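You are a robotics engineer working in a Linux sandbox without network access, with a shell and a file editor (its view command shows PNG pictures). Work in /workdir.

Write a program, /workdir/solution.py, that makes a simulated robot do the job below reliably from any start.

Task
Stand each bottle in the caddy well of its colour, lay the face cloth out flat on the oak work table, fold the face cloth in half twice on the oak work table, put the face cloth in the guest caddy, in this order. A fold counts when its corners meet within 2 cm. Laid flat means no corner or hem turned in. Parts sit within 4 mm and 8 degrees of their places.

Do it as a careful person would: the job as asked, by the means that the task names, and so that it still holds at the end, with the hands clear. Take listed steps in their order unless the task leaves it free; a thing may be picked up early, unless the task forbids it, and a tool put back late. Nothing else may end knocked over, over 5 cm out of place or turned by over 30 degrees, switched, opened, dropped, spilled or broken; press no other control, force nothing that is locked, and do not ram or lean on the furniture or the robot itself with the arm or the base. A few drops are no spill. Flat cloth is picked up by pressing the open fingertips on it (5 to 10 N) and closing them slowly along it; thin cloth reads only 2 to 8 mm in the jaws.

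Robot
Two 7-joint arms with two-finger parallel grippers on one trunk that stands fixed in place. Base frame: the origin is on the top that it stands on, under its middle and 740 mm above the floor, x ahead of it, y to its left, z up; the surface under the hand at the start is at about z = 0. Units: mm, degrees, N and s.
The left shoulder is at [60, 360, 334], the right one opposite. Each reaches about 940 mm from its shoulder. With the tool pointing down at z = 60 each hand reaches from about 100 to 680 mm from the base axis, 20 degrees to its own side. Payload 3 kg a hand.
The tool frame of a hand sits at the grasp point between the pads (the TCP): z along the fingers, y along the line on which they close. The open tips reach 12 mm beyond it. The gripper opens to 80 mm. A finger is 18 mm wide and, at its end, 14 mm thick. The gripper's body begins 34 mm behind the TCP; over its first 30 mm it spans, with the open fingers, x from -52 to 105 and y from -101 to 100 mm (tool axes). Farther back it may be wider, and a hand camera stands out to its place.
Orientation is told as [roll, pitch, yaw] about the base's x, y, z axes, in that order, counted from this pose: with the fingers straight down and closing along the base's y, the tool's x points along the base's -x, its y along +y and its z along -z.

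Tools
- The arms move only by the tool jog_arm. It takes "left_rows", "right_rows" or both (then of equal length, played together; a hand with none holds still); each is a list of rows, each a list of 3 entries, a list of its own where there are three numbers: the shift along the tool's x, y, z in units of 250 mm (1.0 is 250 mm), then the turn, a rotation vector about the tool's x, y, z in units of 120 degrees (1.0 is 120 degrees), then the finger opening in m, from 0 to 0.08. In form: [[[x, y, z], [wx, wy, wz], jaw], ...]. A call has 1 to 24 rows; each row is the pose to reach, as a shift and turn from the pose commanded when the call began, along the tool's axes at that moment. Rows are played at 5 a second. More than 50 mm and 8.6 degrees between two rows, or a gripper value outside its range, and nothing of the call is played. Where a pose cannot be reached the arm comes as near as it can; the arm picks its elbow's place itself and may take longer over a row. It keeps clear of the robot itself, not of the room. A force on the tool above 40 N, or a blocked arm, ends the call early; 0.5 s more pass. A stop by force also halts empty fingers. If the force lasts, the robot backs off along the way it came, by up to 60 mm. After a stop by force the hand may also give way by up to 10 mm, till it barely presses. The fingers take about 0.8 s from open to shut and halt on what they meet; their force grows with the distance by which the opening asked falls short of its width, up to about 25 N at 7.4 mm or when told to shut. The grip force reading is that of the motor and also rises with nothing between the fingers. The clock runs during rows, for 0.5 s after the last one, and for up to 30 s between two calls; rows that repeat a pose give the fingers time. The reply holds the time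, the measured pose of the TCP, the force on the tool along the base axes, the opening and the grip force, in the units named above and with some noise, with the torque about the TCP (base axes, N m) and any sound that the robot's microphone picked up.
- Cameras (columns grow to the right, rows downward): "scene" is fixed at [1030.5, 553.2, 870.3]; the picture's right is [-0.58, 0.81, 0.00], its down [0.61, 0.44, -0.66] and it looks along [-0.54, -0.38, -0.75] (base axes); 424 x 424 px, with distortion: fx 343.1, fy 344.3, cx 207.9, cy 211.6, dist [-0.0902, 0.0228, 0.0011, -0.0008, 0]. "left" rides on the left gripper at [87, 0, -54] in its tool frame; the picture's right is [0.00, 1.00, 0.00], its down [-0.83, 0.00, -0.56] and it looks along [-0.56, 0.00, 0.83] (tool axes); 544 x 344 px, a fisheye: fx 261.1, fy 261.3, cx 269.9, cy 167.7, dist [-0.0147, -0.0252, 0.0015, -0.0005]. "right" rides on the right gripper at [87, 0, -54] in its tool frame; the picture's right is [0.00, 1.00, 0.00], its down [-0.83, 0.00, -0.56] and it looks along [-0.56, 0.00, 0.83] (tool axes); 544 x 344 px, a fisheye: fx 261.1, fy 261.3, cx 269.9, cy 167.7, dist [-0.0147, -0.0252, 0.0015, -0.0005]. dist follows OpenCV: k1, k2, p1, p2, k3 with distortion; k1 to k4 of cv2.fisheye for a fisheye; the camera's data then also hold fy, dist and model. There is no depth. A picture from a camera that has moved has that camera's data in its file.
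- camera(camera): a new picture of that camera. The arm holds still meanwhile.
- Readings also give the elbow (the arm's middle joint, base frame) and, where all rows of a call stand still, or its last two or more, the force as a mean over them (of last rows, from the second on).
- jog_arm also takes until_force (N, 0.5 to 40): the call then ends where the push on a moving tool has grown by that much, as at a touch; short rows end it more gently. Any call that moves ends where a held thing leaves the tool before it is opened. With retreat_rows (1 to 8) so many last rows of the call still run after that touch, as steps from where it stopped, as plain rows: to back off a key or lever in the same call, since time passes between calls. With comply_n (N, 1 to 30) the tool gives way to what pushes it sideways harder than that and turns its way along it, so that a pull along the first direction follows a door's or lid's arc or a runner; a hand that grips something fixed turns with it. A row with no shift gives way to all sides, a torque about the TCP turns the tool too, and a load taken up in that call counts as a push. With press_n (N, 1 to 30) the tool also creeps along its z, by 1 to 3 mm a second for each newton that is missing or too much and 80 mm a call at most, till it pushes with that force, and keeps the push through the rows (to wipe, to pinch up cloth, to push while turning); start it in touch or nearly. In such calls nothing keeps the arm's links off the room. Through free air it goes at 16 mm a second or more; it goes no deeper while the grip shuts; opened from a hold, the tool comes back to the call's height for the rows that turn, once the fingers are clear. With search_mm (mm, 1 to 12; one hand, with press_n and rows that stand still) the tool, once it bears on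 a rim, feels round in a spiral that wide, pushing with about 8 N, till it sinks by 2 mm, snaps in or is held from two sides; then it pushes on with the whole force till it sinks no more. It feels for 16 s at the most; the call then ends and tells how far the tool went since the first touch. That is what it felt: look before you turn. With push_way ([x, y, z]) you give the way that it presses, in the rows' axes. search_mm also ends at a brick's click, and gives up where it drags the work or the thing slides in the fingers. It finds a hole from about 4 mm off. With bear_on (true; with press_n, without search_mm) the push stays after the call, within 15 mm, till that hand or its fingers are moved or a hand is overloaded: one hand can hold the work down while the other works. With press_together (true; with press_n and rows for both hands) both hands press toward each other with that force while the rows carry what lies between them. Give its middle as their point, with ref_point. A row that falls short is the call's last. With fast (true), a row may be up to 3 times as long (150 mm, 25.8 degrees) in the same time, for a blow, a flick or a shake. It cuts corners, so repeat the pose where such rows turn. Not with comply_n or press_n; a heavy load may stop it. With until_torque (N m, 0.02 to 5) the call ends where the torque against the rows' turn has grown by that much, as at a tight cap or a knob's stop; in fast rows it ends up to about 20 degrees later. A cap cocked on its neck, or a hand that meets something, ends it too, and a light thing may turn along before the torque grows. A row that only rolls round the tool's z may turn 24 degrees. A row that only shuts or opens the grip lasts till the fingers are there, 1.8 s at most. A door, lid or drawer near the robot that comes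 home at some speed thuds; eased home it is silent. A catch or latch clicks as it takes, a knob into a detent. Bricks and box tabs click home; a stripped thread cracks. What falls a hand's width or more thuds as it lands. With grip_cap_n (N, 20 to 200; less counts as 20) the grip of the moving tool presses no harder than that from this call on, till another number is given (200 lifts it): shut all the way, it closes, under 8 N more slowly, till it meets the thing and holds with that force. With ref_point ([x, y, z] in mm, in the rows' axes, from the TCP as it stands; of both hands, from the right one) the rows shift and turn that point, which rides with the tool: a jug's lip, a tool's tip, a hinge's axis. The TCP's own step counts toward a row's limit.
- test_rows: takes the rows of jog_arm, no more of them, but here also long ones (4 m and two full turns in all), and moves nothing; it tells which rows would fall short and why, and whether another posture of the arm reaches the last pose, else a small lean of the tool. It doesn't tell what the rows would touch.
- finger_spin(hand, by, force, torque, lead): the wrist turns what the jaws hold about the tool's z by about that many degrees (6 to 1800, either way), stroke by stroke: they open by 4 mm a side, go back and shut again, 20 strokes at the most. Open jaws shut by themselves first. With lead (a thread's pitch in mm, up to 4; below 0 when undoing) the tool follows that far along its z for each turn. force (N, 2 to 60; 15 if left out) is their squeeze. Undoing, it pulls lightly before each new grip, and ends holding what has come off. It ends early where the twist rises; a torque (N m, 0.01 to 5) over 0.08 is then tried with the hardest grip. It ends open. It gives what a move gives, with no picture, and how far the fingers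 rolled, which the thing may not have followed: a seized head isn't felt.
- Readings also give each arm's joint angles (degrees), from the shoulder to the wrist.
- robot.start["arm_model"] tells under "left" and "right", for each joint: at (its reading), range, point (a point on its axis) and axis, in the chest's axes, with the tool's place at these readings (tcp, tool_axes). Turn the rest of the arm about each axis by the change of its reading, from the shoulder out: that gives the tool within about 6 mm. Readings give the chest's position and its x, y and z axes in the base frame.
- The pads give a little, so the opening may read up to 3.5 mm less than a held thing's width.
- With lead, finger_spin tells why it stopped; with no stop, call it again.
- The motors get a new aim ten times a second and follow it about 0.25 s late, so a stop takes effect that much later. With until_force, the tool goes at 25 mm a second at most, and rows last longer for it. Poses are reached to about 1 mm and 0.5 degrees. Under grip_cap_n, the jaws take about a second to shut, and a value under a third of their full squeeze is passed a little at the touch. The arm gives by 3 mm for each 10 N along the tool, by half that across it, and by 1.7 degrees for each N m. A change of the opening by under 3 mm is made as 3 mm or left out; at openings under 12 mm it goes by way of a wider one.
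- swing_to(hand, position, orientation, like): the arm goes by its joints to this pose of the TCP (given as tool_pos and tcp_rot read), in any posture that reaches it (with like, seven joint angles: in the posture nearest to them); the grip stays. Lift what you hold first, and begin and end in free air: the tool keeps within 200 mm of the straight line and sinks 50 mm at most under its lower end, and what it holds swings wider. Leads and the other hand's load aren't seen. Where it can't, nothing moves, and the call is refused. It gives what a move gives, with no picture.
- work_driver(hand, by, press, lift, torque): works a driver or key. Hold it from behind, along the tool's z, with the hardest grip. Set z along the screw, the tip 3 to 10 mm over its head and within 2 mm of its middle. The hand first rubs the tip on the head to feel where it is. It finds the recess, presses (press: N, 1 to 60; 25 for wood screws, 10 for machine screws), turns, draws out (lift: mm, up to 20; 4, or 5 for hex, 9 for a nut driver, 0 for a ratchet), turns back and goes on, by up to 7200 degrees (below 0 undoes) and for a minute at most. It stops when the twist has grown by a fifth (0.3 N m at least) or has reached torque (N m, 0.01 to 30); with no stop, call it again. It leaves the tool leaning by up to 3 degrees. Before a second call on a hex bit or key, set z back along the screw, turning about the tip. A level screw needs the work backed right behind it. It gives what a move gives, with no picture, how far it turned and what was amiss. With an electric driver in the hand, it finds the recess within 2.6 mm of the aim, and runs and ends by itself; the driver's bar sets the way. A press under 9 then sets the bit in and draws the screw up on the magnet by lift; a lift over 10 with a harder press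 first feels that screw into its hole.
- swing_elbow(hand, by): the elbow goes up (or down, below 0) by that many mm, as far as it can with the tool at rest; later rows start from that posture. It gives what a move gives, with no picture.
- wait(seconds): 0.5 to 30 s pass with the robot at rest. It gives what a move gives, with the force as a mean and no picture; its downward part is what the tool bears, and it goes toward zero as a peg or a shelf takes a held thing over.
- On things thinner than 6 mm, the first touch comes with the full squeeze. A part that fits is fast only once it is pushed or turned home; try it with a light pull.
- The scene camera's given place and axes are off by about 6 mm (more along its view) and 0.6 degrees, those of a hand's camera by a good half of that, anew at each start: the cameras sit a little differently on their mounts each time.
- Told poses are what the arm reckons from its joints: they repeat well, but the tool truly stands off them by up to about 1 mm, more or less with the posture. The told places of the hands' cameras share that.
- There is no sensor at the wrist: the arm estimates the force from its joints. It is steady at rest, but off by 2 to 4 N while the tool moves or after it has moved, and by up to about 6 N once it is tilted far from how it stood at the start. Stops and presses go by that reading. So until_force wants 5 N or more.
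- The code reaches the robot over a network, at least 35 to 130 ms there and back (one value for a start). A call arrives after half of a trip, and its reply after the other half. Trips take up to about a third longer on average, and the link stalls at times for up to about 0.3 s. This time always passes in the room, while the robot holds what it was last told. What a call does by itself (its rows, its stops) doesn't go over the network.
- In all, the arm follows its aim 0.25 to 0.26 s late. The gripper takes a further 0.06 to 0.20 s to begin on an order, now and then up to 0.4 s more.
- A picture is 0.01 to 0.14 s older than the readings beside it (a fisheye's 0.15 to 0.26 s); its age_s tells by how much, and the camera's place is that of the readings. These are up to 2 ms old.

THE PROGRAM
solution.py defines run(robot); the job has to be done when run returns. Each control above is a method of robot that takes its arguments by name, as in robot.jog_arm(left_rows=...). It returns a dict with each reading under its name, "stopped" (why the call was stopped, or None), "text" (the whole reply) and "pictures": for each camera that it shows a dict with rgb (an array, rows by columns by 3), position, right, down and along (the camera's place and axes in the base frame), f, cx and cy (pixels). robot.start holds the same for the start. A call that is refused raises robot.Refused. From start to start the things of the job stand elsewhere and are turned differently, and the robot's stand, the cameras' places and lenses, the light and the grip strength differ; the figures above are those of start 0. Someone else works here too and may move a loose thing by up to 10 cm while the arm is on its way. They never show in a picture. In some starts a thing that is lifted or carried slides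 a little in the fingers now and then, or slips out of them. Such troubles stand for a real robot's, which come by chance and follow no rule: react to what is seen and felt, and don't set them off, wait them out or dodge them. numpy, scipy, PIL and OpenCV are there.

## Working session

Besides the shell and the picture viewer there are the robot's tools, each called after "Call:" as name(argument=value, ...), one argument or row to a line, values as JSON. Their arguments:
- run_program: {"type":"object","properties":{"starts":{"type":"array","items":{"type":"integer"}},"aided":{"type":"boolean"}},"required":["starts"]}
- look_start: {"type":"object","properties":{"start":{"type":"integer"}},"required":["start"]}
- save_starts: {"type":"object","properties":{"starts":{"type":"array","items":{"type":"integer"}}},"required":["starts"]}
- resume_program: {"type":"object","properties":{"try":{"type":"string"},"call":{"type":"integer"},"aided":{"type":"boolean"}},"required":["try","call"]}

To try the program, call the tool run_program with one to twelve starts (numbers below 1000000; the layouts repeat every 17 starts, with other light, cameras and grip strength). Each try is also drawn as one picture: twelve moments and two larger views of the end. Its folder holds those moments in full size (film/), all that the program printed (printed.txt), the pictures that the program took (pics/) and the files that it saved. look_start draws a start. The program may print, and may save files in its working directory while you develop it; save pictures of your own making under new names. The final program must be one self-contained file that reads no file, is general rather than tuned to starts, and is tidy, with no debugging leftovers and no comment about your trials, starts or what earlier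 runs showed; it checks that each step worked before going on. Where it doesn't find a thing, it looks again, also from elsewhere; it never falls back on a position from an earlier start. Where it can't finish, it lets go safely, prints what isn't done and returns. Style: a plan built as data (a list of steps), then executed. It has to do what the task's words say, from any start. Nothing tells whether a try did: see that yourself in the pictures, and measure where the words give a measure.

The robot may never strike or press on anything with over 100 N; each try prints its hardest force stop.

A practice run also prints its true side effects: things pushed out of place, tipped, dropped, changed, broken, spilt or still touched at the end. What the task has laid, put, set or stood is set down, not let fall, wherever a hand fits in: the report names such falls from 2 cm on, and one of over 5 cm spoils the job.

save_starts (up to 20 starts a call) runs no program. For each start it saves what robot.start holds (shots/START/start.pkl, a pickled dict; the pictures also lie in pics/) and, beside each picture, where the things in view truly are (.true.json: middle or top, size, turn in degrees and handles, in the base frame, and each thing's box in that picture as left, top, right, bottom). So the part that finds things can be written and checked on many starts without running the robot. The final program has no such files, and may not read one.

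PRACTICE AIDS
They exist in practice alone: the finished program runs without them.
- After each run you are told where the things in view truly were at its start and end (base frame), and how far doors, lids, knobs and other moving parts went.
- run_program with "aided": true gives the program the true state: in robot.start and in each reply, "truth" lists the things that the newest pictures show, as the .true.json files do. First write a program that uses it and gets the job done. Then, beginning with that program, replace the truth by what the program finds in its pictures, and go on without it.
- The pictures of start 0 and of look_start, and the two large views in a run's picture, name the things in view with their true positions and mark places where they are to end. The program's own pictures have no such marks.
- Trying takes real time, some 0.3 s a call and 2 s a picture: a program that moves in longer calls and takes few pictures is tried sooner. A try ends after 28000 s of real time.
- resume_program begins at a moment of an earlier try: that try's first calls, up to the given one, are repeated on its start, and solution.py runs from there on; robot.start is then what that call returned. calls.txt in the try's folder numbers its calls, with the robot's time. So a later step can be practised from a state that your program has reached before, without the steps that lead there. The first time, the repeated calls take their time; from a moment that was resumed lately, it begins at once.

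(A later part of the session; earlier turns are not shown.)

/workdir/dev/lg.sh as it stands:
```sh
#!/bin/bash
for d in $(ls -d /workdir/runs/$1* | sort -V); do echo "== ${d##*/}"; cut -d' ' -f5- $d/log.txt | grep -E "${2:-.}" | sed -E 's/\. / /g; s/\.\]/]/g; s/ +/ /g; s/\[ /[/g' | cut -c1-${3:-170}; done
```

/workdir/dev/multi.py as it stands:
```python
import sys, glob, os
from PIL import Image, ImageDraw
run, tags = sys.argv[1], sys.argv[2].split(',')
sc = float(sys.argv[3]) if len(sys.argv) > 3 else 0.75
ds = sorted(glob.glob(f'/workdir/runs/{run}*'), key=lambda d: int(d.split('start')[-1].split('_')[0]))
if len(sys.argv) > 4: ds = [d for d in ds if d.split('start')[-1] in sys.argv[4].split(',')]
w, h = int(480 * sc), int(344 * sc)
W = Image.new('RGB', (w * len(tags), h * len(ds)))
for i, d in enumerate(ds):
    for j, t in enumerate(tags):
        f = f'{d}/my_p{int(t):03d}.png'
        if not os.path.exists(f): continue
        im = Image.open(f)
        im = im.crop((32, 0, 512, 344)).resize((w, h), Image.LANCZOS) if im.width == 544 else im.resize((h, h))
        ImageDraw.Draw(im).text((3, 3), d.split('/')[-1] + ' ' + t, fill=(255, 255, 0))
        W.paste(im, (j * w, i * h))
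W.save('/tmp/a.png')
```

```bash
cd /workdir; dev/lg.sh 015 "flat|slid|GAP|NIP|BACK|FREE|IN|!|^.'right"; python3 dev/multi.py 015 2,3,7,10,11,13 0.6
```

```text
== 015_start1
slid cloth TRUE [[465, -11, 3], [377, 25, 5], [361, -259, 11], [463, -296, 3]] top 29.0 open 0.42
flat cloth TRUE [[371, 36, 3], [666, 28, 9], [659, -268, 3], [360, -264, 3]] top 10.0 open 1.0
GAP1 36 26 28 [2 7 18] [-10 10 14] shift [1 -2 0] [4 0 0] 
{'right': (18.4, 16.8, 11.3)} 
GAP2 1 48 66 33 38 [0 -2 21] [-9 4 10] [-1 9 11] shift [-1 2 0] 
{'right': (27.6, 25.6, 8.6)} 
NIP [-2 9] [-10 3] [0 -6] 121.4 115.0 
IN [4 2] [-7 -10] [1 -20] -24.0 
BACK [1 13] [-9 1] [-3 -8] -23.0 
FREE [1 13] [-9 1] [-3 -8] -23.0 
GAP3 [3 12] [-5 2] [3 -10] 22 mid [0 21] caddy [-1 0] 
== 015_start2
slid cloth TRUE [[469, 36, 3], [383, 77, 5], [358, -208, 11], [459, -250, 3]] top 29.0 open 0.42
flat cloth TRUE [[375, 88, 3], [671, 76, 6], [659, -219, 3], [361, -212, 3]] top 10.0 open 1.0
GAP1 36 26 28 [-1 4 11] [-8 6 15] shift [-3 -1 0] [1 1 0] 
{'right': (18.7, 20.4, 8.3)} 
GAP2 1 48 66 33 38 [-2 -3 22] [-6 6 11] [-2 5 7] shift [0 0 0] 
{'right': (23.8, 24.3, 8.3)} 
NIP [-3 6] [-7 6] [-4 -7] 120.3 113.5 
IN [0 1] [0 1] [6 -16] -12.0 
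BACK [-1 3] [3 3] [6 -10] -9.0 
FREE [-1 3] [3 3] [6 -10] -9.0 
GAP3 [5 -3] [8 -5] [17 -28] 33 mid [-3 25] caddy [1 -4] 
== 015_start3
slid cloth TRUE [[466, 42, 3], [377, 78, 3], [362, -207, 10], [462, -242, 3]] top 29.0 open 0.42
flat cloth TRUE [[378, 93, 3], [674, 75, 7], [657, -219, 4], [356, -206, 3]] top 10.0 open 1.0
GAP1 36 26 28 [-1 6 8] [-21 15 1] shift [-12 0 0] [5 0 0] 
{'right': (18.3, 17.2, 7.3)} 
GAP2 1 48 66 33 38 [1 -1 20] [-19 0 7] [-1 7 7] shift [0 0 0] 
{'right': (25.4, 24.2, 10.1)} 
NIP [-1 7] [-20 0] [1 -1] 105.8 91.0 
IN [5 -2] [-21 -15] [-6 -25] -10.0 
BACK [0 12] [-26 3] [-11 -4] -9.0 
FREE [0 13] [-26 5] [-11 -3] -10.0 
GAP3 [11 10] [-17 5] [-3 -10] 28 mid [-7 22] caddy [0 4] 
== 015_start4
slid cloth TRUE [[470, -5, 3], [381, 31, 4], [360, -256, 11], [465, -289, 3]] top 29.0 open 0.43
flat cloth TRUE [[378, 40, 3], [673, 27, 10], [659, -268, 3], [360, -259, 3]] top 11.0 open 1.0
GAP1 36 26 28 [-1 6 9] [-9 9 15] shift [-7 2 0] [6 2 0] 
{'right': (18.0, 16.5, 8.6)} 
GAP2 1 48 66 33 38 [1 -3 21] [-8 3 8] [0 6 6] shift [0 1 0] 
== 015_start7
slid cloth TRUE [[465, -10, 3], [377, 27, 4], [362, -258, 11], [465, -295, 4]] top 29.0 open 0.43
flat cloth TRUE [[380, 47, 3], [674, 27, 10], [656, -268, 4], [355, -251, 4]] top 11.0 open 1.0
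GAP1 36 26 28 [-2 5 6] [-12 12 1] shift [-2 0 0] [2 2 0] 
{'right': (19.7, 17.8, 10.4)} 
GAP2 1 48 66 33 38 [0 -2 18] [-14 4 10] [-2 5 5] shift [0 0 0] 
{'right': (27.2, 26.4, 7.3)} 
NIP [-2 5] [-15 4] [0 -6] 123.2 114.5 
IN [2 -1] [-10 -9] [4 -23] -37.0 
BACK [2 2] [-7 -3] [8 -12] -36.0 
FREE [2 3] [-7 -1] [9 -10] -27.0 
GAP3 [2 3] [-4 0] [10 -7] 16 mid [1 12] caddy [17 -93] 
== 015_start9
slid cloth TRUE [[465, -10, 3], [380, 28, 3], [359, -258, 10], [459, -295, 3]] top 29.0 open 0.42
flat cloth TRUE [[382, 49, 3], [674, 29, 11], [658, -266, 3], [359, -251, 3]] top 12.0 open 1.0
GAP1 36 26 28 [-3 10 5] [-19 11 1] shift [-4 -1 0] [2 5 0] 
{'right': (19.2, 17.4, 6.2)} 
GAP2 1 48 66 33 38 [3 9 18] [-21 12 7] [-2 11 4] shift [2 -5 0] 
{'right': (23.7, 24.0, 8.9)} 
NIP [-3 10] [-23 9] [0 7] 118.4 110.0 
IN [3 8] [-24 -10] [-3 -12] -21.0 
BACK [-1 13] [-27 -3] [-5 -1] -11.0 
FREE [-1 13] [-27 -3] [-6 -1] -11.0 
GAP3 [7 6] [-21 -15] [2 -24] 35 mid [-5 21] caddy [-1 3] 
```

View /tmp/a.png

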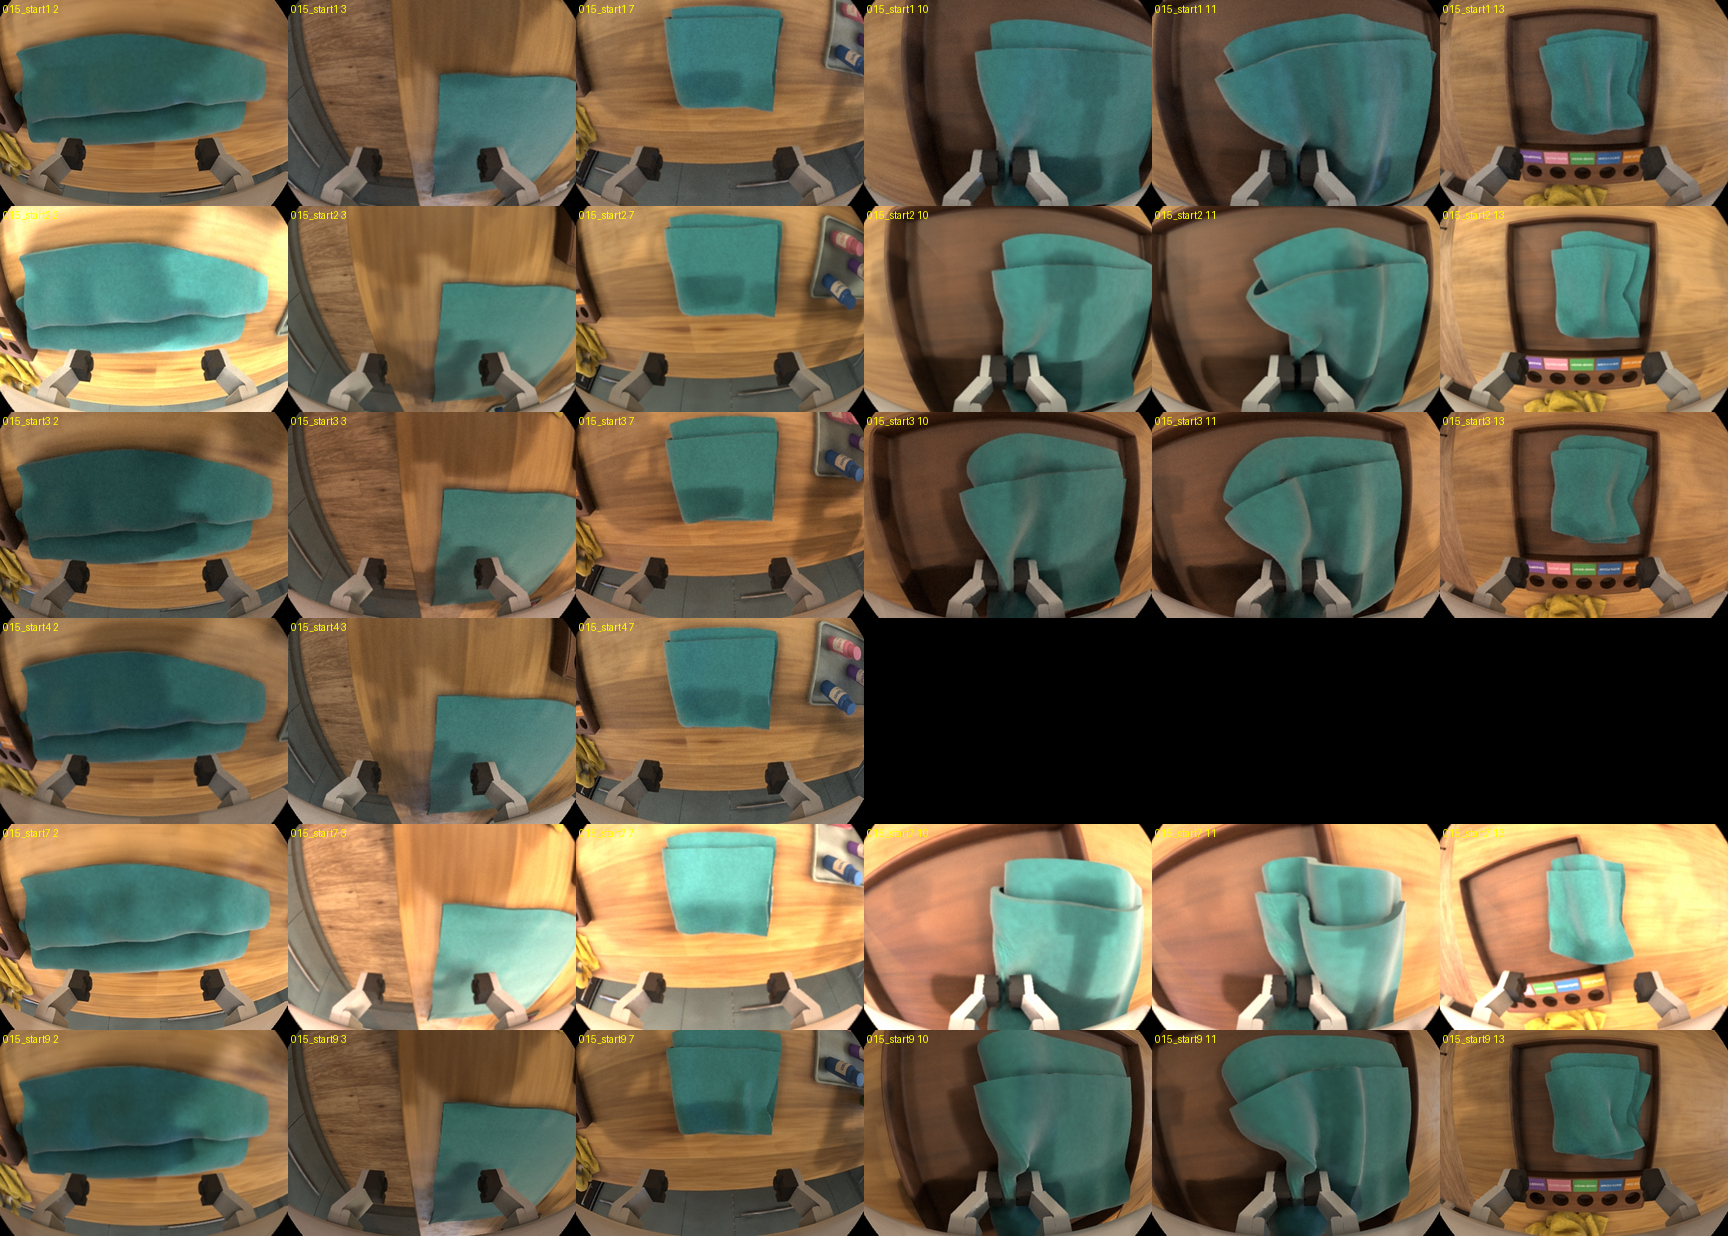

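```bash
cd /workdir; ls; wc -l src/*.py dev/*.py; ls runs | tail -30; nproc; free -g
```

```text
__pycache__
dev
pics
runs
shots
solution.py
src
start0
   83 src/10_head.py
  121 src/20_view.py
  117 src/30_caddy.py
  113 src/40_bottle.py
   94 src/60_rig.py
  176 src/70_job.py
   26 dev/c1.py
   18 dev/c2.py
   21 dev/c3.py
   10 dev/c4.py
    8 dev/c5.py
    8 dev/c6.py
   27 dev/cam0.py
  162 dev/cl.py
   64 dev/core0.py
   19 dev/devlog.py
   28 dev/e1.py
   31 dev/e2.py
   23 dev/e3.py
   16 dev/e4.py
   39 dev/hook.py
   69 dev/lib0.py
    9 dev/m1.py
   17 dev/multi.py
   10 dev/off.py
   14 dev/sheet.py
   13 dev/t1.py
   18 dev/t2.py
 1354 total
011_start0
011_start17
011_start34
011_start51
011_start68
011_start85
012_start0
012_start17
012_start34
012_start51
012_start68
012_start85
013_start0
013_start17
013_start34
013_start51
013_start68
013_start85
014_start0
014_start17
014_start34
014_start51
014_start68
014_start85
015_start1
015_start2
015_start3
015_start4
015_start7
015_start9
2
               total        used        free      shared  buff/cache   available
Mem:               3           0           3           0           0           3
Swap:              0           0           0
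```

```bash
cd /workdir; cat src/10_head.py src/20_view.py src/30_caddy.py
```

```text
"""Stand five bottles in their caddy wells, then spread, fold and stow a face cloth.

Units are mm and degrees in the base frame. A pose is [x, y, z, roll, pitch, yaw].
"""
import math
from dataclasses import dataclass

import cv2
import numpy as np
from scipy.optimize import least_squares, linear_sum_assignment
from scipy.spatial.transform import Rotation

HANDS = ("left", "right")
SHOULDER = {"left": np.array([60.0, 360.0, 334.0]), "right": np.array([60.0, -360.0, 334.0])}
STRETCH = (240.0, 700.0)                        # usable distance from shoulder to wrist
TOOL_DOWN = np.diag([-1.0, 1.0, -1.0])
UP = np.array([0.0, 0.0, 1.0])
TABLE_AREA = (130.0, 740.0, -640.0, 620.0)      # x and y limits of the searched table top

HUES = {"orange": 28.0, "green": 112.0, "blue": 215.0, "purple": 283.0, "pink": 352.0}
CLOTH_HUE = 172.0
OAK = np.array([1.0, 0.73, 0.46])               # red, green and blue of oak under even light

BOTTLE_RADIUS = 13.7
TALL_BOTTLE = (58.0, 78.0, 10.0)                # height of the body, whole height, radius of the cap
BOTTLE_SHAPES = {"pink": (44.0, 64.0, 10.0)}
WELL_PITCH, WELL_RADIUS, WELL_TOP, CADDY_FLOOR = 44.0, 14.7, 28.0, 5.0
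LABEL_BEHIND, BAY_BEHIND = 32.0, 155.0          # from the row of wells to the labels and the cloth bay


class Failure(Exception):
    """A step that could not be done."""


# ---------------------------------------------------------------- geometry

def pose(xy, z, yaw=0.0, pitch=0.0, roll=0.0):
    return np.array([xy[0], xy[1], z, roll, pitch, yaw], float)


def axes(p):
    return Rotation.from_euler("xyz", p[3:], degrees=True).as_matrix() @ TOOL_DOWN


def heading(angle):
    return np.array([math.cos(math.radians(angle)), math.sin(math.radians(angle))])


def bearing(v):
    return math.degrees(math.atan2(v[1], v[0]))


def wrap(angle, period=360.0):
    return (angle + period / 2) % period - period / 2


def length(v):
    return float(np.linalg.norm(v))


def unit(v):
    return np.asarray(v, float) / max(length(v), 1e-9)


def at_height(xy, z):
    xy = np.asarray(xy, float)
    return np.concatenate([xy, np.broadcast_to(z, xy.shape[:-1])[..., None]], -1)


def stretch(hand, p):
    """Distance from the shoulder to the wrist's centre at a tool pose."""
    along = axes(p)[:, 2]
    to_shoulder = SHOULDER[hand] - (p[:3] - 207 * along)
    axial = to_shoulder @ along
    return math.hypot(axial, length(to_shoulder - axial * along) - 88)


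def reaches(hand, *poses):
    return all(STRETCH[0] <= stretch(hand, p) <= STRETCH[1] for p in poses)


def raised(p, by):
    return p + [0, 0, by, 0, 0, 0]


# ---------------------------------------------------------------- pictures

def sample(image, pixels):
    """Interpolated values of an image at an array of pixel positions."""
    flat = pixels.reshape(-1, 2).astype(np.float32)
    rows = np.pad(flat, ((0, -len(flat) % 1024), (0, 0))).reshape(-1, 1024, 2)
    values = cv2.remap(image, rows[..., 0], rows[..., 1], cv2.INTER_LINEAR)
    return values.reshape(-1, *image.shape[2:])[:len(flat)].reshape(*pixels.shape[:-1], *image.shape[2:])


def ramp(values, low, high):
    return np.clip((values - low) / (high - low), 0.0, 1.0)


def oak_gains(rgb):
    """Channel gains that take a camera's colour cast out, from the oak in a picture."""
    hue, saturation, value = cv2.split(cv2.cvtColor(cv2.blur(rgb, (5, 5)).astype(np.float32), cv2.COLOR_RGB2HSV))
    oak = (hue > 18) & (hue < 45) & (saturation > 0.35) & (value > 70) & (value < 245)
    if oak.sum() < 500:
        return np.ones(3)
    colours = rgb[oak] + 1.0
    return (OAK / np.median(colours / colours[:, :1], axis=0)) ** 0.8


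class View:
    """A hand camera's picture. `mount` corrects the camera's told place: a shift and a turn in its own axes."""

    def __init__(self, picture, mount, gains, opening):
        self.picture = picture
        self.focal = np.array([picture["f"], picture["fy"]], float)
        self.middle = np.array([picture["cx"], picture["cy"]], float)
        self.lens = np.array(picture["dist"], float)
        self.remount(mount)
        self.rgb = cv2.GaussianBlur(picture["rgb"].astype(np.float32), (0, 0), 0.7)
        self.log = np.log(self.rgb + 8)
        balanced = self.rgb * np.asarray(gains, np.float32)
        self.hue, self.saturation, self.value = cv2.split(cv2.cvtColor(balanced, cv2.COLOR_RGB2HSV))
        self.glare = ramp(self.rgb.max(2), 225, 250)
        self.clear = self._clear_of_hand(opening)

    def remount(self, mount):
        told = Rotation.from_matrix([self.picture[k] for k in ("right", "down", "along")]).as_matrix()
        self.origin = np.array(self.picture["position"], float) + told.T @ mount[:3]
        self.frame = Rotation.from_rotvec(mount[3:], degrees=True).as_matrix() @ told

    def _clear_of_hand(self, opening):
        """1 inside the lens's circle where neither the fingers nor the gripper's body show."""
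        v, u = np.indices(self.hue.shape)
        u, v = (u - self.middle[0]) / self.focal[0], (v - self.middle[1]) / self.focal[1]
        aside = np.abs(u) - opening / 215
        fingers = (v > 0.24) & (aside > -0.05) & (aside < 0.17 + 1.2 * (v - 0.24))
        return ((np.hypot(u, v) < 1.0) & (v < 0.53 - 0.17 * u * u) & ~fingers).astype(np.float32)

    def _bend(self, angle):
        a2 = np.minimum(angle, 1.35) ** 2
        return 1 + a2 * (self.lens[0] + a2 * (self.lens[1] + a2 * (self.lens[2] + a2 * self.lens[3])))

    def project(self, points):
        local = (np.asarray(points, float) - self.origin) @ self.frame.T
        aside = np.hypot(local[..., 0], local[..., 1]) + 1e-9
        angle = np.arctan2(aside, local[..., 2])
        return local[..., :2] * (angle * self._bend(angle) / aside)[..., None] * self.focal + self.middle

    def rays(self, pixels):
        flat = (np.asarray(pixels, float) - self.middle) / self.focal
        bent = np.hypot(flat[..., 0], flat[..., 1]) + 1e-9
        angle = bent
        for _ in range(6):
            angle = bent / self._bend(angle)
        return np.concatenate([flat * (np.sin(angle) / bent)[..., None], np.cos(angle)[..., None]], -1) @ self.frame

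    def on_level(self, pixels, z):
        rays = self.rays(pixels)
        return self.origin[:2] + rays[..., :2] * ((z - self.origin[2]) / np.minimum(rays[..., 2:], -1e-3))

    def at(self, image, points):
        return sample(image, self.project(points))

    def tinted(self, hue, spread, saturation):
        near = ramp(np.abs(wrap(self.hue - hue)), spread + 5, spread - 5)
        vivid = self.saturation / (saturation * (1 - 0.4 * self.glare))
        return near * ramp(vivid, 0.6, 1.2) * ramp(self.value, 15, 30) * self.clear

    def evidence(self, colour):
        """How much each pixel looks like a bottle's colour, or the cloth's, from 0 to 1."""
        if colour == "cloth":
            return self.tinted(CLOTH_HUE, 27, 0.17)
        if colour == "orange":
            warmth = self.log[..., 0] - self.log[..., 2]
            brown = (np.abs(wrap(self.hue - 30)) < 18) & (self.saturation > 0.3) & (self.clear > 0)
            oak = np.percentile(warmth[brown], 60) if brown.any() else 0.8
            return ramp(warmth - oak, 0.2, 0.55) * self.tinted(24 + 8 * self.glare, 16 + 8 * self.glare, 0.4)
        spread, saturation = {"green": (32, 0.28), "blue": (18, 0.33), "purple": (32, 0.22), "pink": (17, 0.22)}[colour]
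        return self.tinted(HUES[colour], spread, saturation)


class Grid:
    """A raster on the table: rows run along x, columns along y."""

    def __init__(self, area, cell):
        self.corner, self.cell = np.array([area[0], area[2]], float), cell
        xs, ys = np.arange(area[0], area[1], cell), np.arange(area[2], area[3], cell)
        self.xy = np.stack(np.meshgrid(xs, ys, indexing="ij"), -1)

    def place(self, pixels):
        return self.corner + np.asarray(pixels, float)[..., ::-1] * self.cell

    def at(self, image, xy):
        return sample(image.astype(np.float32), ((np.asarray(xy, float) - self.corner) / self.cell)[..., ::-1])

    def peak(self, score):
        return self.xy[np.unravel_index(np.argmax(score), score.shape)], float(score.max())


def steepest(profiles):
    """Sub-sample index and size of the largest value in each row."""
    best = np.clip(profiles.argmax(1), 1, profiles.shape[1] - 2)
    before, peak, after = (profiles[np.arange(len(best)), best + k] for k in (-1, 0, 1))
    return best + np.clip(0.5 * (before - after) / np.minimum(before - 2 * peak + after, -1e-9), -1, 1), peak


# ---------------------------------------------------------------- the caddy

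@dataclass
class Caddy:
    middle: np.ndarray      # the middle well
    yaw: float              # from the cloth bay toward the wells
    colours: list           # of the wells, from right to left

    def point(self, out, left):
        return self.middle + np.multiply.outer(out, heading(self.yaw)) + np.multiply.outer(left, heading(self.yaw + 90))

    def well(self, colour):
        return self.point(0.0, (self.colours.index(colour) - 2) * WELL_PITCH)


def find_caddy(view, near=None):
    """The row of five coloured labels with the wells beside it, or None. `near` is where it last stood."""
    grid = Grid(TABLE_AREA, 2.0)
    top = at_height(grid.xy, WELL_TOP)
    shares = [cv2.blur(view.at(view.evidence(colour), top), (7, 7)) for colour in HUES]
    light = view.at(view.log.mean(2), top)
    hollow = np.clip(cv2.blur(light, (21, 21)) - cv2.blur(light, (9, 9)), 0, 0.3)
    hollow *= cv2.erode(view.at(view.clear, top), np.ones((21, 21)))
    places = grid.xy[cv2.dilate(np.max(shares, axis=0), np.ones((5, 5))) > 0.3]
    yaws = np.arange(-180.0, 180.0, 3.0)
    if near:
        places = places[np.linalg.norm(places - near.middle, axis=1) < 170]
        yaws = near.yaw + np.arange(-45.0, 46.0, 3.0)
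    if not len(places):
        return None
    lefts, best = np.arange(-2, 3) * WELL_PITCH, (0.0, None, None)
    for yaw in yaws:
        row = places[:, None] + np.multiply.outer(lefts, heading(yaw + 90))
        labels = np.minimum(np.dstack([grid.at(share, row) for share in shares]), 0.6)
        score = np.minimum(labels.max(2).sum(1), labels.max(1).sum(1))
        score += 2 * grid.at(hollow, row + LABEL_BEHIND * heading(yaw)).sum(1)
        if score.max() > best[0]:
            best = (score.max(), places[score.argmax()], yaw)
    if best[0] < (1.7 if near else 3.4):
        return None
    caddy = Caddy(best[1] + LABEL_BEHIND * heading(best[2]), best[2], [])
    caddy = centre_on_labels(view, caddy)
    out, left = np.meshgrid(np.linspace(-9, 9, 5) - LABEL_BEHIND, np.linspace(-15, 15, 7))
    misfit = []
    for centre in lefts:
        hues = view.at(view.hue, at_height(caddy.point(out, left + centre), WELL_TOP))
        misfit.append([np.median(np.abs(wrap(hues - hue))) for hue in HUES.values()])
    caddy.colours = [list(HUES)[k] for k in linear_sum_assignment(np.array(misfit))[1]]
    return caddy


def centre_on_labels(view, caddy):
    """Shift and turn a rough estimate until the labels' borders fit."""
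    border = [(s * 12.3, a, s, 0) for s in (-1, 1) for a in np.linspace(-16, 16, 5)]
    border += [(a, s * 20.3, 0, s) for s in (-1, 1) for a in np.linspace(-8, 8, 3)]
    border = np.array([(o - LABEL_BEHIND, l + k * WELL_PITCH, no, nl) for k in range(-2, 3) for o, l, no, nl in border])
    for span, turn in ((14.0, 5.0), (2.0, 1.0)):
        steps = np.linspace(-span, span, 15)
        shifts = np.stack(np.meshgrid(steps, steps), -1).reshape(-1, 1, 2)
        best = (-1.0, caddy)
        for yaw in caddy.yaw + np.linspace(-turn, turn, 9):
            trial = Caddy(caddy.middle, yaw, caddy.colours)
            inner, outer = (view.at(view.log, at_height(trial.point(*(border[:, :2] + d * border[:, 2:]).T) + shifts, WELL_TOP))
                            for d in (-2.0, 1.5))
            score = np.minimum(np.linalg.norm(inner - outer, axis=2), 0.9).mean(1)
            if score.max() > best[0]:
                best = (score.max(), Caddy(caddy.middle + shifts[score.argmax(), 0], yaw, caddy.colours))
        caddy = best[1]
    return caddy


def trace_well(view, guess, slack=5.0):
    """The centre of an empty well near `guess` and the pixels of its rim, or None."""
    angles = np.linspace(0, 2 * np.pi, 48, endpoint=False)
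    ring = np.stack([np.cos(angles), np.sin(angles)], -1)
    light = view.log.mean(2)
    steps = np.arange(-slack, slack + 0.1, 1.0)
    centres = guess + np.stack(np.meshgrid(steps, steps), -1).reshape(-1, 1, 2)
    inner, outer = (view.at(light, at_height(centres + (WELL_RADIUS + d) * ring, WELL_TOP)) for d in (-1.5, 1.5))
    centre = centres[np.minimum(outer - inner, 0.6).mean(1).argmax(), 0]
    radii = WELL_RADIUS + np.arange(-3, 3.01, 0.25)
    spokes = at_height(centre + ring[:, None] * radii[:, None], WELL_TOP)
    index, rise = steepest(np.gradient(cv2.blur(view.at(view.rgb.mean(2), spokes), (3, 1)), axis=1))
    contrast = view.at(light, spokes[:, -3]) - view.at(light, spokes[:, 2])
    good = (contrast > 0.15) & (view.at(view.clear, spokes[:, -1]) > 0.9)
    if good.sum() < 30:
        return None
    rim = (centre + ring * (radii[0] + 0.25 * index)[:, None])[good]
    fit = least_squares(lambda c: np.linalg.norm(rim - c[:2], axis=1) - c[2], [*centre, WELL_RADIUS], loss="cauchy", f_scale=0.3)
    near = np.abs(fit.fun) < 0.8
    if near.sum() < 28 or abs(fit.x[2] - WELL_RADIUS) > 1.5:
        return None
    return fit.x[:2], view.project(at_height(rim[near], WELL_TOP))


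def calibrate(views, caddy):
    """The camera's mount error and the caddy's place, from the wells seen in several views."""
    rims = []
    for view in views:
        for left in np.arange(-2, 3) * WELL_PITCH:
            found = trace_well(view, caddy.point(0.0, left), slack=10.0)
            if found:
                rims.append((view, left, found[1]))
    if len(rims) < 3 * len(views):
        return None

    def misfit(p):
        for view in views:
            view.remount(p[:6])
        trial = Caddy(p[6:8], p[8], caddy.colours)
        off = [np.linalg.norm(view.on_level(rim, WELL_TOP) - trial.point(0.0, left), axis=1) - p[9] for view, left, rim in rims]
        return np.concatenate(off + [p[:3] / 4.0, p[3:6] / 0.5])

    fit = least_squares(misfit, [0] * 6 + [*caddy.middle, caddy.yaw, WELL_RADIUS], loss="soft_l1", f_scale=0.5)
    return fit.x[:6], Caddy(fit.x[6:8], fit.x[8], caddy.colours)
```

```bash
cd /workdir; cat src/40_bottle.py src/60_rig.py
```

```text
# ---------------------------------------------------------------- the bottles

@dataclass
class Bottle:
    colour: str
    foot: np.ndarray        # the middle of its bottom
    axis: np.ndarray        # from the bottom toward the cap

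    @property
    def shape(self):
        """Height of the body, whole height and the cap's radius."""
        return BOTTLE_SHAPES.get(self.colour, TALL_BOTTLE)

    @property
    def upright(self):
        return self.axis[2] > 0.9


def bottle_likeness(view, evidence, shape, feet, axis):
    """For each foot position: how well the colour fills a bottle's outline and stops at it."""
    body, height, _ = shape
    sight = feet + axis * height / 2 - view.origin
    side = np.cross(sight, axis)
    side /= np.linalg.norm(side, axis=-1, keepdims=True) + 1e-9
    away = np.cross(axis, side)

    def mean(spots):
        spots = np.array(spots, float)
        points = feet[:, None] + spots[:, :1] * axis + spots[:, 1:2] * side[:, None] + spots[:, 2:] * away[:, None]
        return view.at(evidence, points).mean(1)

    low = mean([(h, s, -9) for h in (3, 9) for s in (-8, 0, 8)])
    waist = mean([(body * h, s, 0) for h in (0.3, 0.55, 0.8) for s in (-10, 0, 10)])
    high = mean([(h, s, a) for h, a in ((body - 3, -9), (body + 5, -8), (height, 0), (height, 6)) for s in (-6, 6)])
    beside = mean([(h, s, 0) for h in (5, body / 2, body) for s in (-20, 20)])
    beyond = mean([(h, s, a) for h, a in ((-3, -20), (height + 3, 17)) for s in (-6, 6)])
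    return 0.35 * low + 0.2 * waist + 0.45 * high - 0.5 * beside - 0.4 * beyond


def rim_points(bottle, eye):
    """Points on the edges of a bottle that show from `eye`: height on the axis, radius, outward way, is a rim."""
    body, height, cap = bottle.shape
    to_eye = eye - bottle.foot
    eye_height = to_eye @ bottle.axis
    flat = to_eye - eye_height * bottle.axis
    toward = unit(flat)
    side = np.cross(bottle.axis, toward)
    limb = math.acos(min(BOTTLE_RADIUS / max(length(flat), 1e-6), 1.0))
    full = np.linspace(0, 2 * np.pi, 28, endpoint=False)
    marks = [(0.0, BOTTLE_RADIUS, a, 1) for a in (full if eye_height < 0 else np.linspace(-0.85, 0.85, 16) * limb)]
    marks += [(h, BOTTLE_RADIUS, a, 0) for h in np.linspace(4, body - 4, 12) for a in (-limb, limb)]
    marks += [(height, cap, a, 1) for a in (full if eye_height > height else np.linspace(-1.2, 1.2, 12))]
    heights, radii, angles, rims = np.array(marks).T
    return heights, radii, np.outer(np.cos(angles), toward) + np.outer(np.sin(angles), side), rims > 0


def find_standing(view, colour, area=TABLE_AREA, cell=4.0, skip=None):
    """The likeliest upright bottle of a colour within an area, and how likely it is."""
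    places = Grid(area, cell).xy.reshape(-1, 2)
    evidence = view.evidence(colour)
    if skip:
        places = places[~skip(places)]
    places = places[view.at(cv2.dilate(evidence, np.ones((31, 31))), at_height(places, 40.0)) > 0.3]
    if not len(places):
        return None, 0.0
    bottle = Bottle(colour, np.zeros(3), UP)
    feet = at_height(places, 3.0)
    score = bottle_likeness(view, evidence, bottle.shape, feet, UP)
    bottle.foot = feet[score.argmax()]
    return bottle, float(score.max())


def fit_bottle(view, bottle, moves, spans=(7, 4, 2.5)):
    """Fit a bottle's outline to the edges in a picture.

    `moves` lists the ways in which it may differ from the guess, each as a shift of the foot, a change of the
    axis and the usual size of that move. Returns the bottle and the share of its outline that was found.
    """
    shifts, leans, sizes = (np.array(column, float) for column in zip(*moves))

    def moved(p):
        return Bottle(bottle.colour, bottle.foot + p @ shifts, unit(bottle.axis + p @ leans))

    p, found = np.zeros(len(moves)), 0.0
    for span in spans:
        guess = moved(p)
        heights, radii, outward, rims = rim_points(guess, view.origin)
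        around = outward * radii[:, None]
        points = guess.foot + np.outer(heights, guess.axis) + around
        pixels = view.project(points)
        tangent = view.project(points + np.where(rims[:, None], np.cross(guess.axis, outward), guess.axis)) - pixels
        normal = tangent[:, ::-1] * [1, -1] / np.linalg.norm(tangent, axis=1, keepdims=True)
        steps = np.arange(-span, span + 0.01, 0.5)
        profiles = sample(np.sqrt(view.rgb), pixels[:, None] + normal[:, None] * steps[:, None])
        slope = np.gradient(profiles, axis=1)
        change = np.linalg.norm(slope - 0.6 * slope.mean(2, keepdims=True), axis=2)
        index, strength = steepest(change * np.exp(-0.5 * (steps / span) ** 2))
        visible = sample(view.clear, pixels) > 0.9
        used = visible & (strength > 0.06)
        if used.sum() < 12:
            return guess, 0.0
        edges = pixels + normal * (steps[0] + 0.5 * index)[:, None]

        def misfit(q):
            trial = moved(q)
            off = ((view.project(trial.foot + np.outer(heights, trial.axis) + around) - edges) * normal).sum(1)
            return np.concatenate([off[used], q / sizes])

        fit = least_squares(misfit, p, loss="cauchy", f_scale=span / 4)
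        p, found = fit.x, (np.abs(fit.fun[:used.sum()]) < 1.2).sum() / visible.sum()
    return moved(p), found


# ---------------------------------------------------------------- the robot

class Rig:
    """The robot, driven by poses in the base frame."""

    def __init__(self, robot):
        self.robot = robot
        self.state = dict(robot.start)
        self.jaw = {hand: 80.0 for hand in HANDS}
        self.mount = {hand: np.zeros(6) for hand in HANDS}
        self.gains = {hand: oak_gains(robot.start["pictures"][hand]["rgb"]) for hand in HANDS}

    def call(self, control, **arguments):
        reply = getattr(self.robot, control)(**arguments)
        self.state.update(reply)
        return reply

    def pose(self, hand):
        return np.array([*self.state[hand + "_tool_pos"], *self.state[hand + "_tcp_rot"]], float)

    def width(self, hand):
        return self.state[hand + "_width"]

    def look(self, hand):
        picture = self.call("camera", camera=hand)["pictures"][hand]
        return View(picture, self.mount[hand], self.gains[hand], self.width(hand))

    def play(self, tracks, **options):
        """Play lists of (pose, opening), one per hand. False if the robot stopped or fell short."""
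        for first in range(0, len(next(iter(tracks.values()))), 24):
            rows = {}
            for hand, track in tracks.items():
                here = self.pose(hand)
                back = axes(here).T
                rows[hand + "_rows"] = [
                    [(back @ (p[:3] - here[:3]) / 250).tolist(),
                     (Rotation.from_matrix(back @ axes(p)).as_rotvec(degrees=True) / 120).tolist(),
                     min(max(float(jaw), 0.0), 80.0) / 1000] for p, jaw in track[first:first + 24]]
                self.jaw[hand] = track[first:first + 24][-1][1]
            reply = self.call("jog_arm", **rows, **options)
            if reply["stopped"] or "out of reach" in reply["text"]:
                return False
        return True

    def move(self, goals, jaw=None, step=42.0, rest=0, **options):
        """Move each named hand along straight lines through a pose or a list of poses."""
        legs = {hand: [self.pose(hand), *np.atleast_2d(goal)] for hand, goal in goals.items()}
        tracks = {hand: [] for hand in goals}
        for k in range(1, len(next(iter(legs.values())))):
            changes = [way[k] - way[k - 1] for way in legs.values()]
            count = max(1, *(math.ceil(max(length(c[:3]) / step, length(c[3:]) / 7.6)) for c in changes))
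            for hand, way in legs.items():
                opening = self.jaw[hand] if jaw is None else jaw
                tracks[hand] += [(self._skirt(hand, p), opening) for p in np.linspace(way[k - 1], way[k], count + 1)[1:]]
        return self.play({hand: track + track[-1:] * rest for hand, track in tracks.items()}, **options)

    @staticmethod
    def _skirt(hand, p):
        """Bend a path outward where it would pass too near the arm's own base."""
        p = p.copy()
        outward = unit(p[:2] - SHOULDER[hand][:2])
        while stretch(hand, p) < STRETCH[0] - 8:
            p[:2] += outward
        return p

    def travel(self, goals, clearance=0.0, jaw=None, rest=2):
        """Go to poses over whatever stands lower than the TCP height `clearance`."""
        for _ in range(2):
            ways = {}
            for hand, goal in goals.items():
                here = self.pose(hand)
                if length(goal[:2] - here[:2]) < 25:
                    ways[hand] = np.linspace(here, goal, 4)[1:] if len(goals) > 1 else [goal]
                else:
                    ways[hand] = [raised(here, max(clearance - here[2], 0)), raised(goal, max(clearance - goal[2], 0)), goal]
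            if self.move(ways, jaw=jaw, rest=rest):
                return
        raise Failure("an arm could not get to its place")

    def settle(self, hand, goal, within=0.3):
        """Take out what is left of a small position error."""
        for _ in range(3):
            if length(self.pose(hand)[:3] - goal[:3]) <= within:
                return
            self.move({hand: goal}, rest=2)

    def grip(self, hands, opening):
        self.play({hand: [(self.pose(hand), opening)] * 3 for hand in hands})

    def touch(self, hand, goal, force=6.0, step=5.0):
        """Move gently toward a pose; True if something stopped the hand."""
        return not self.move({hand: goal}, step=step, until_force=force)
```

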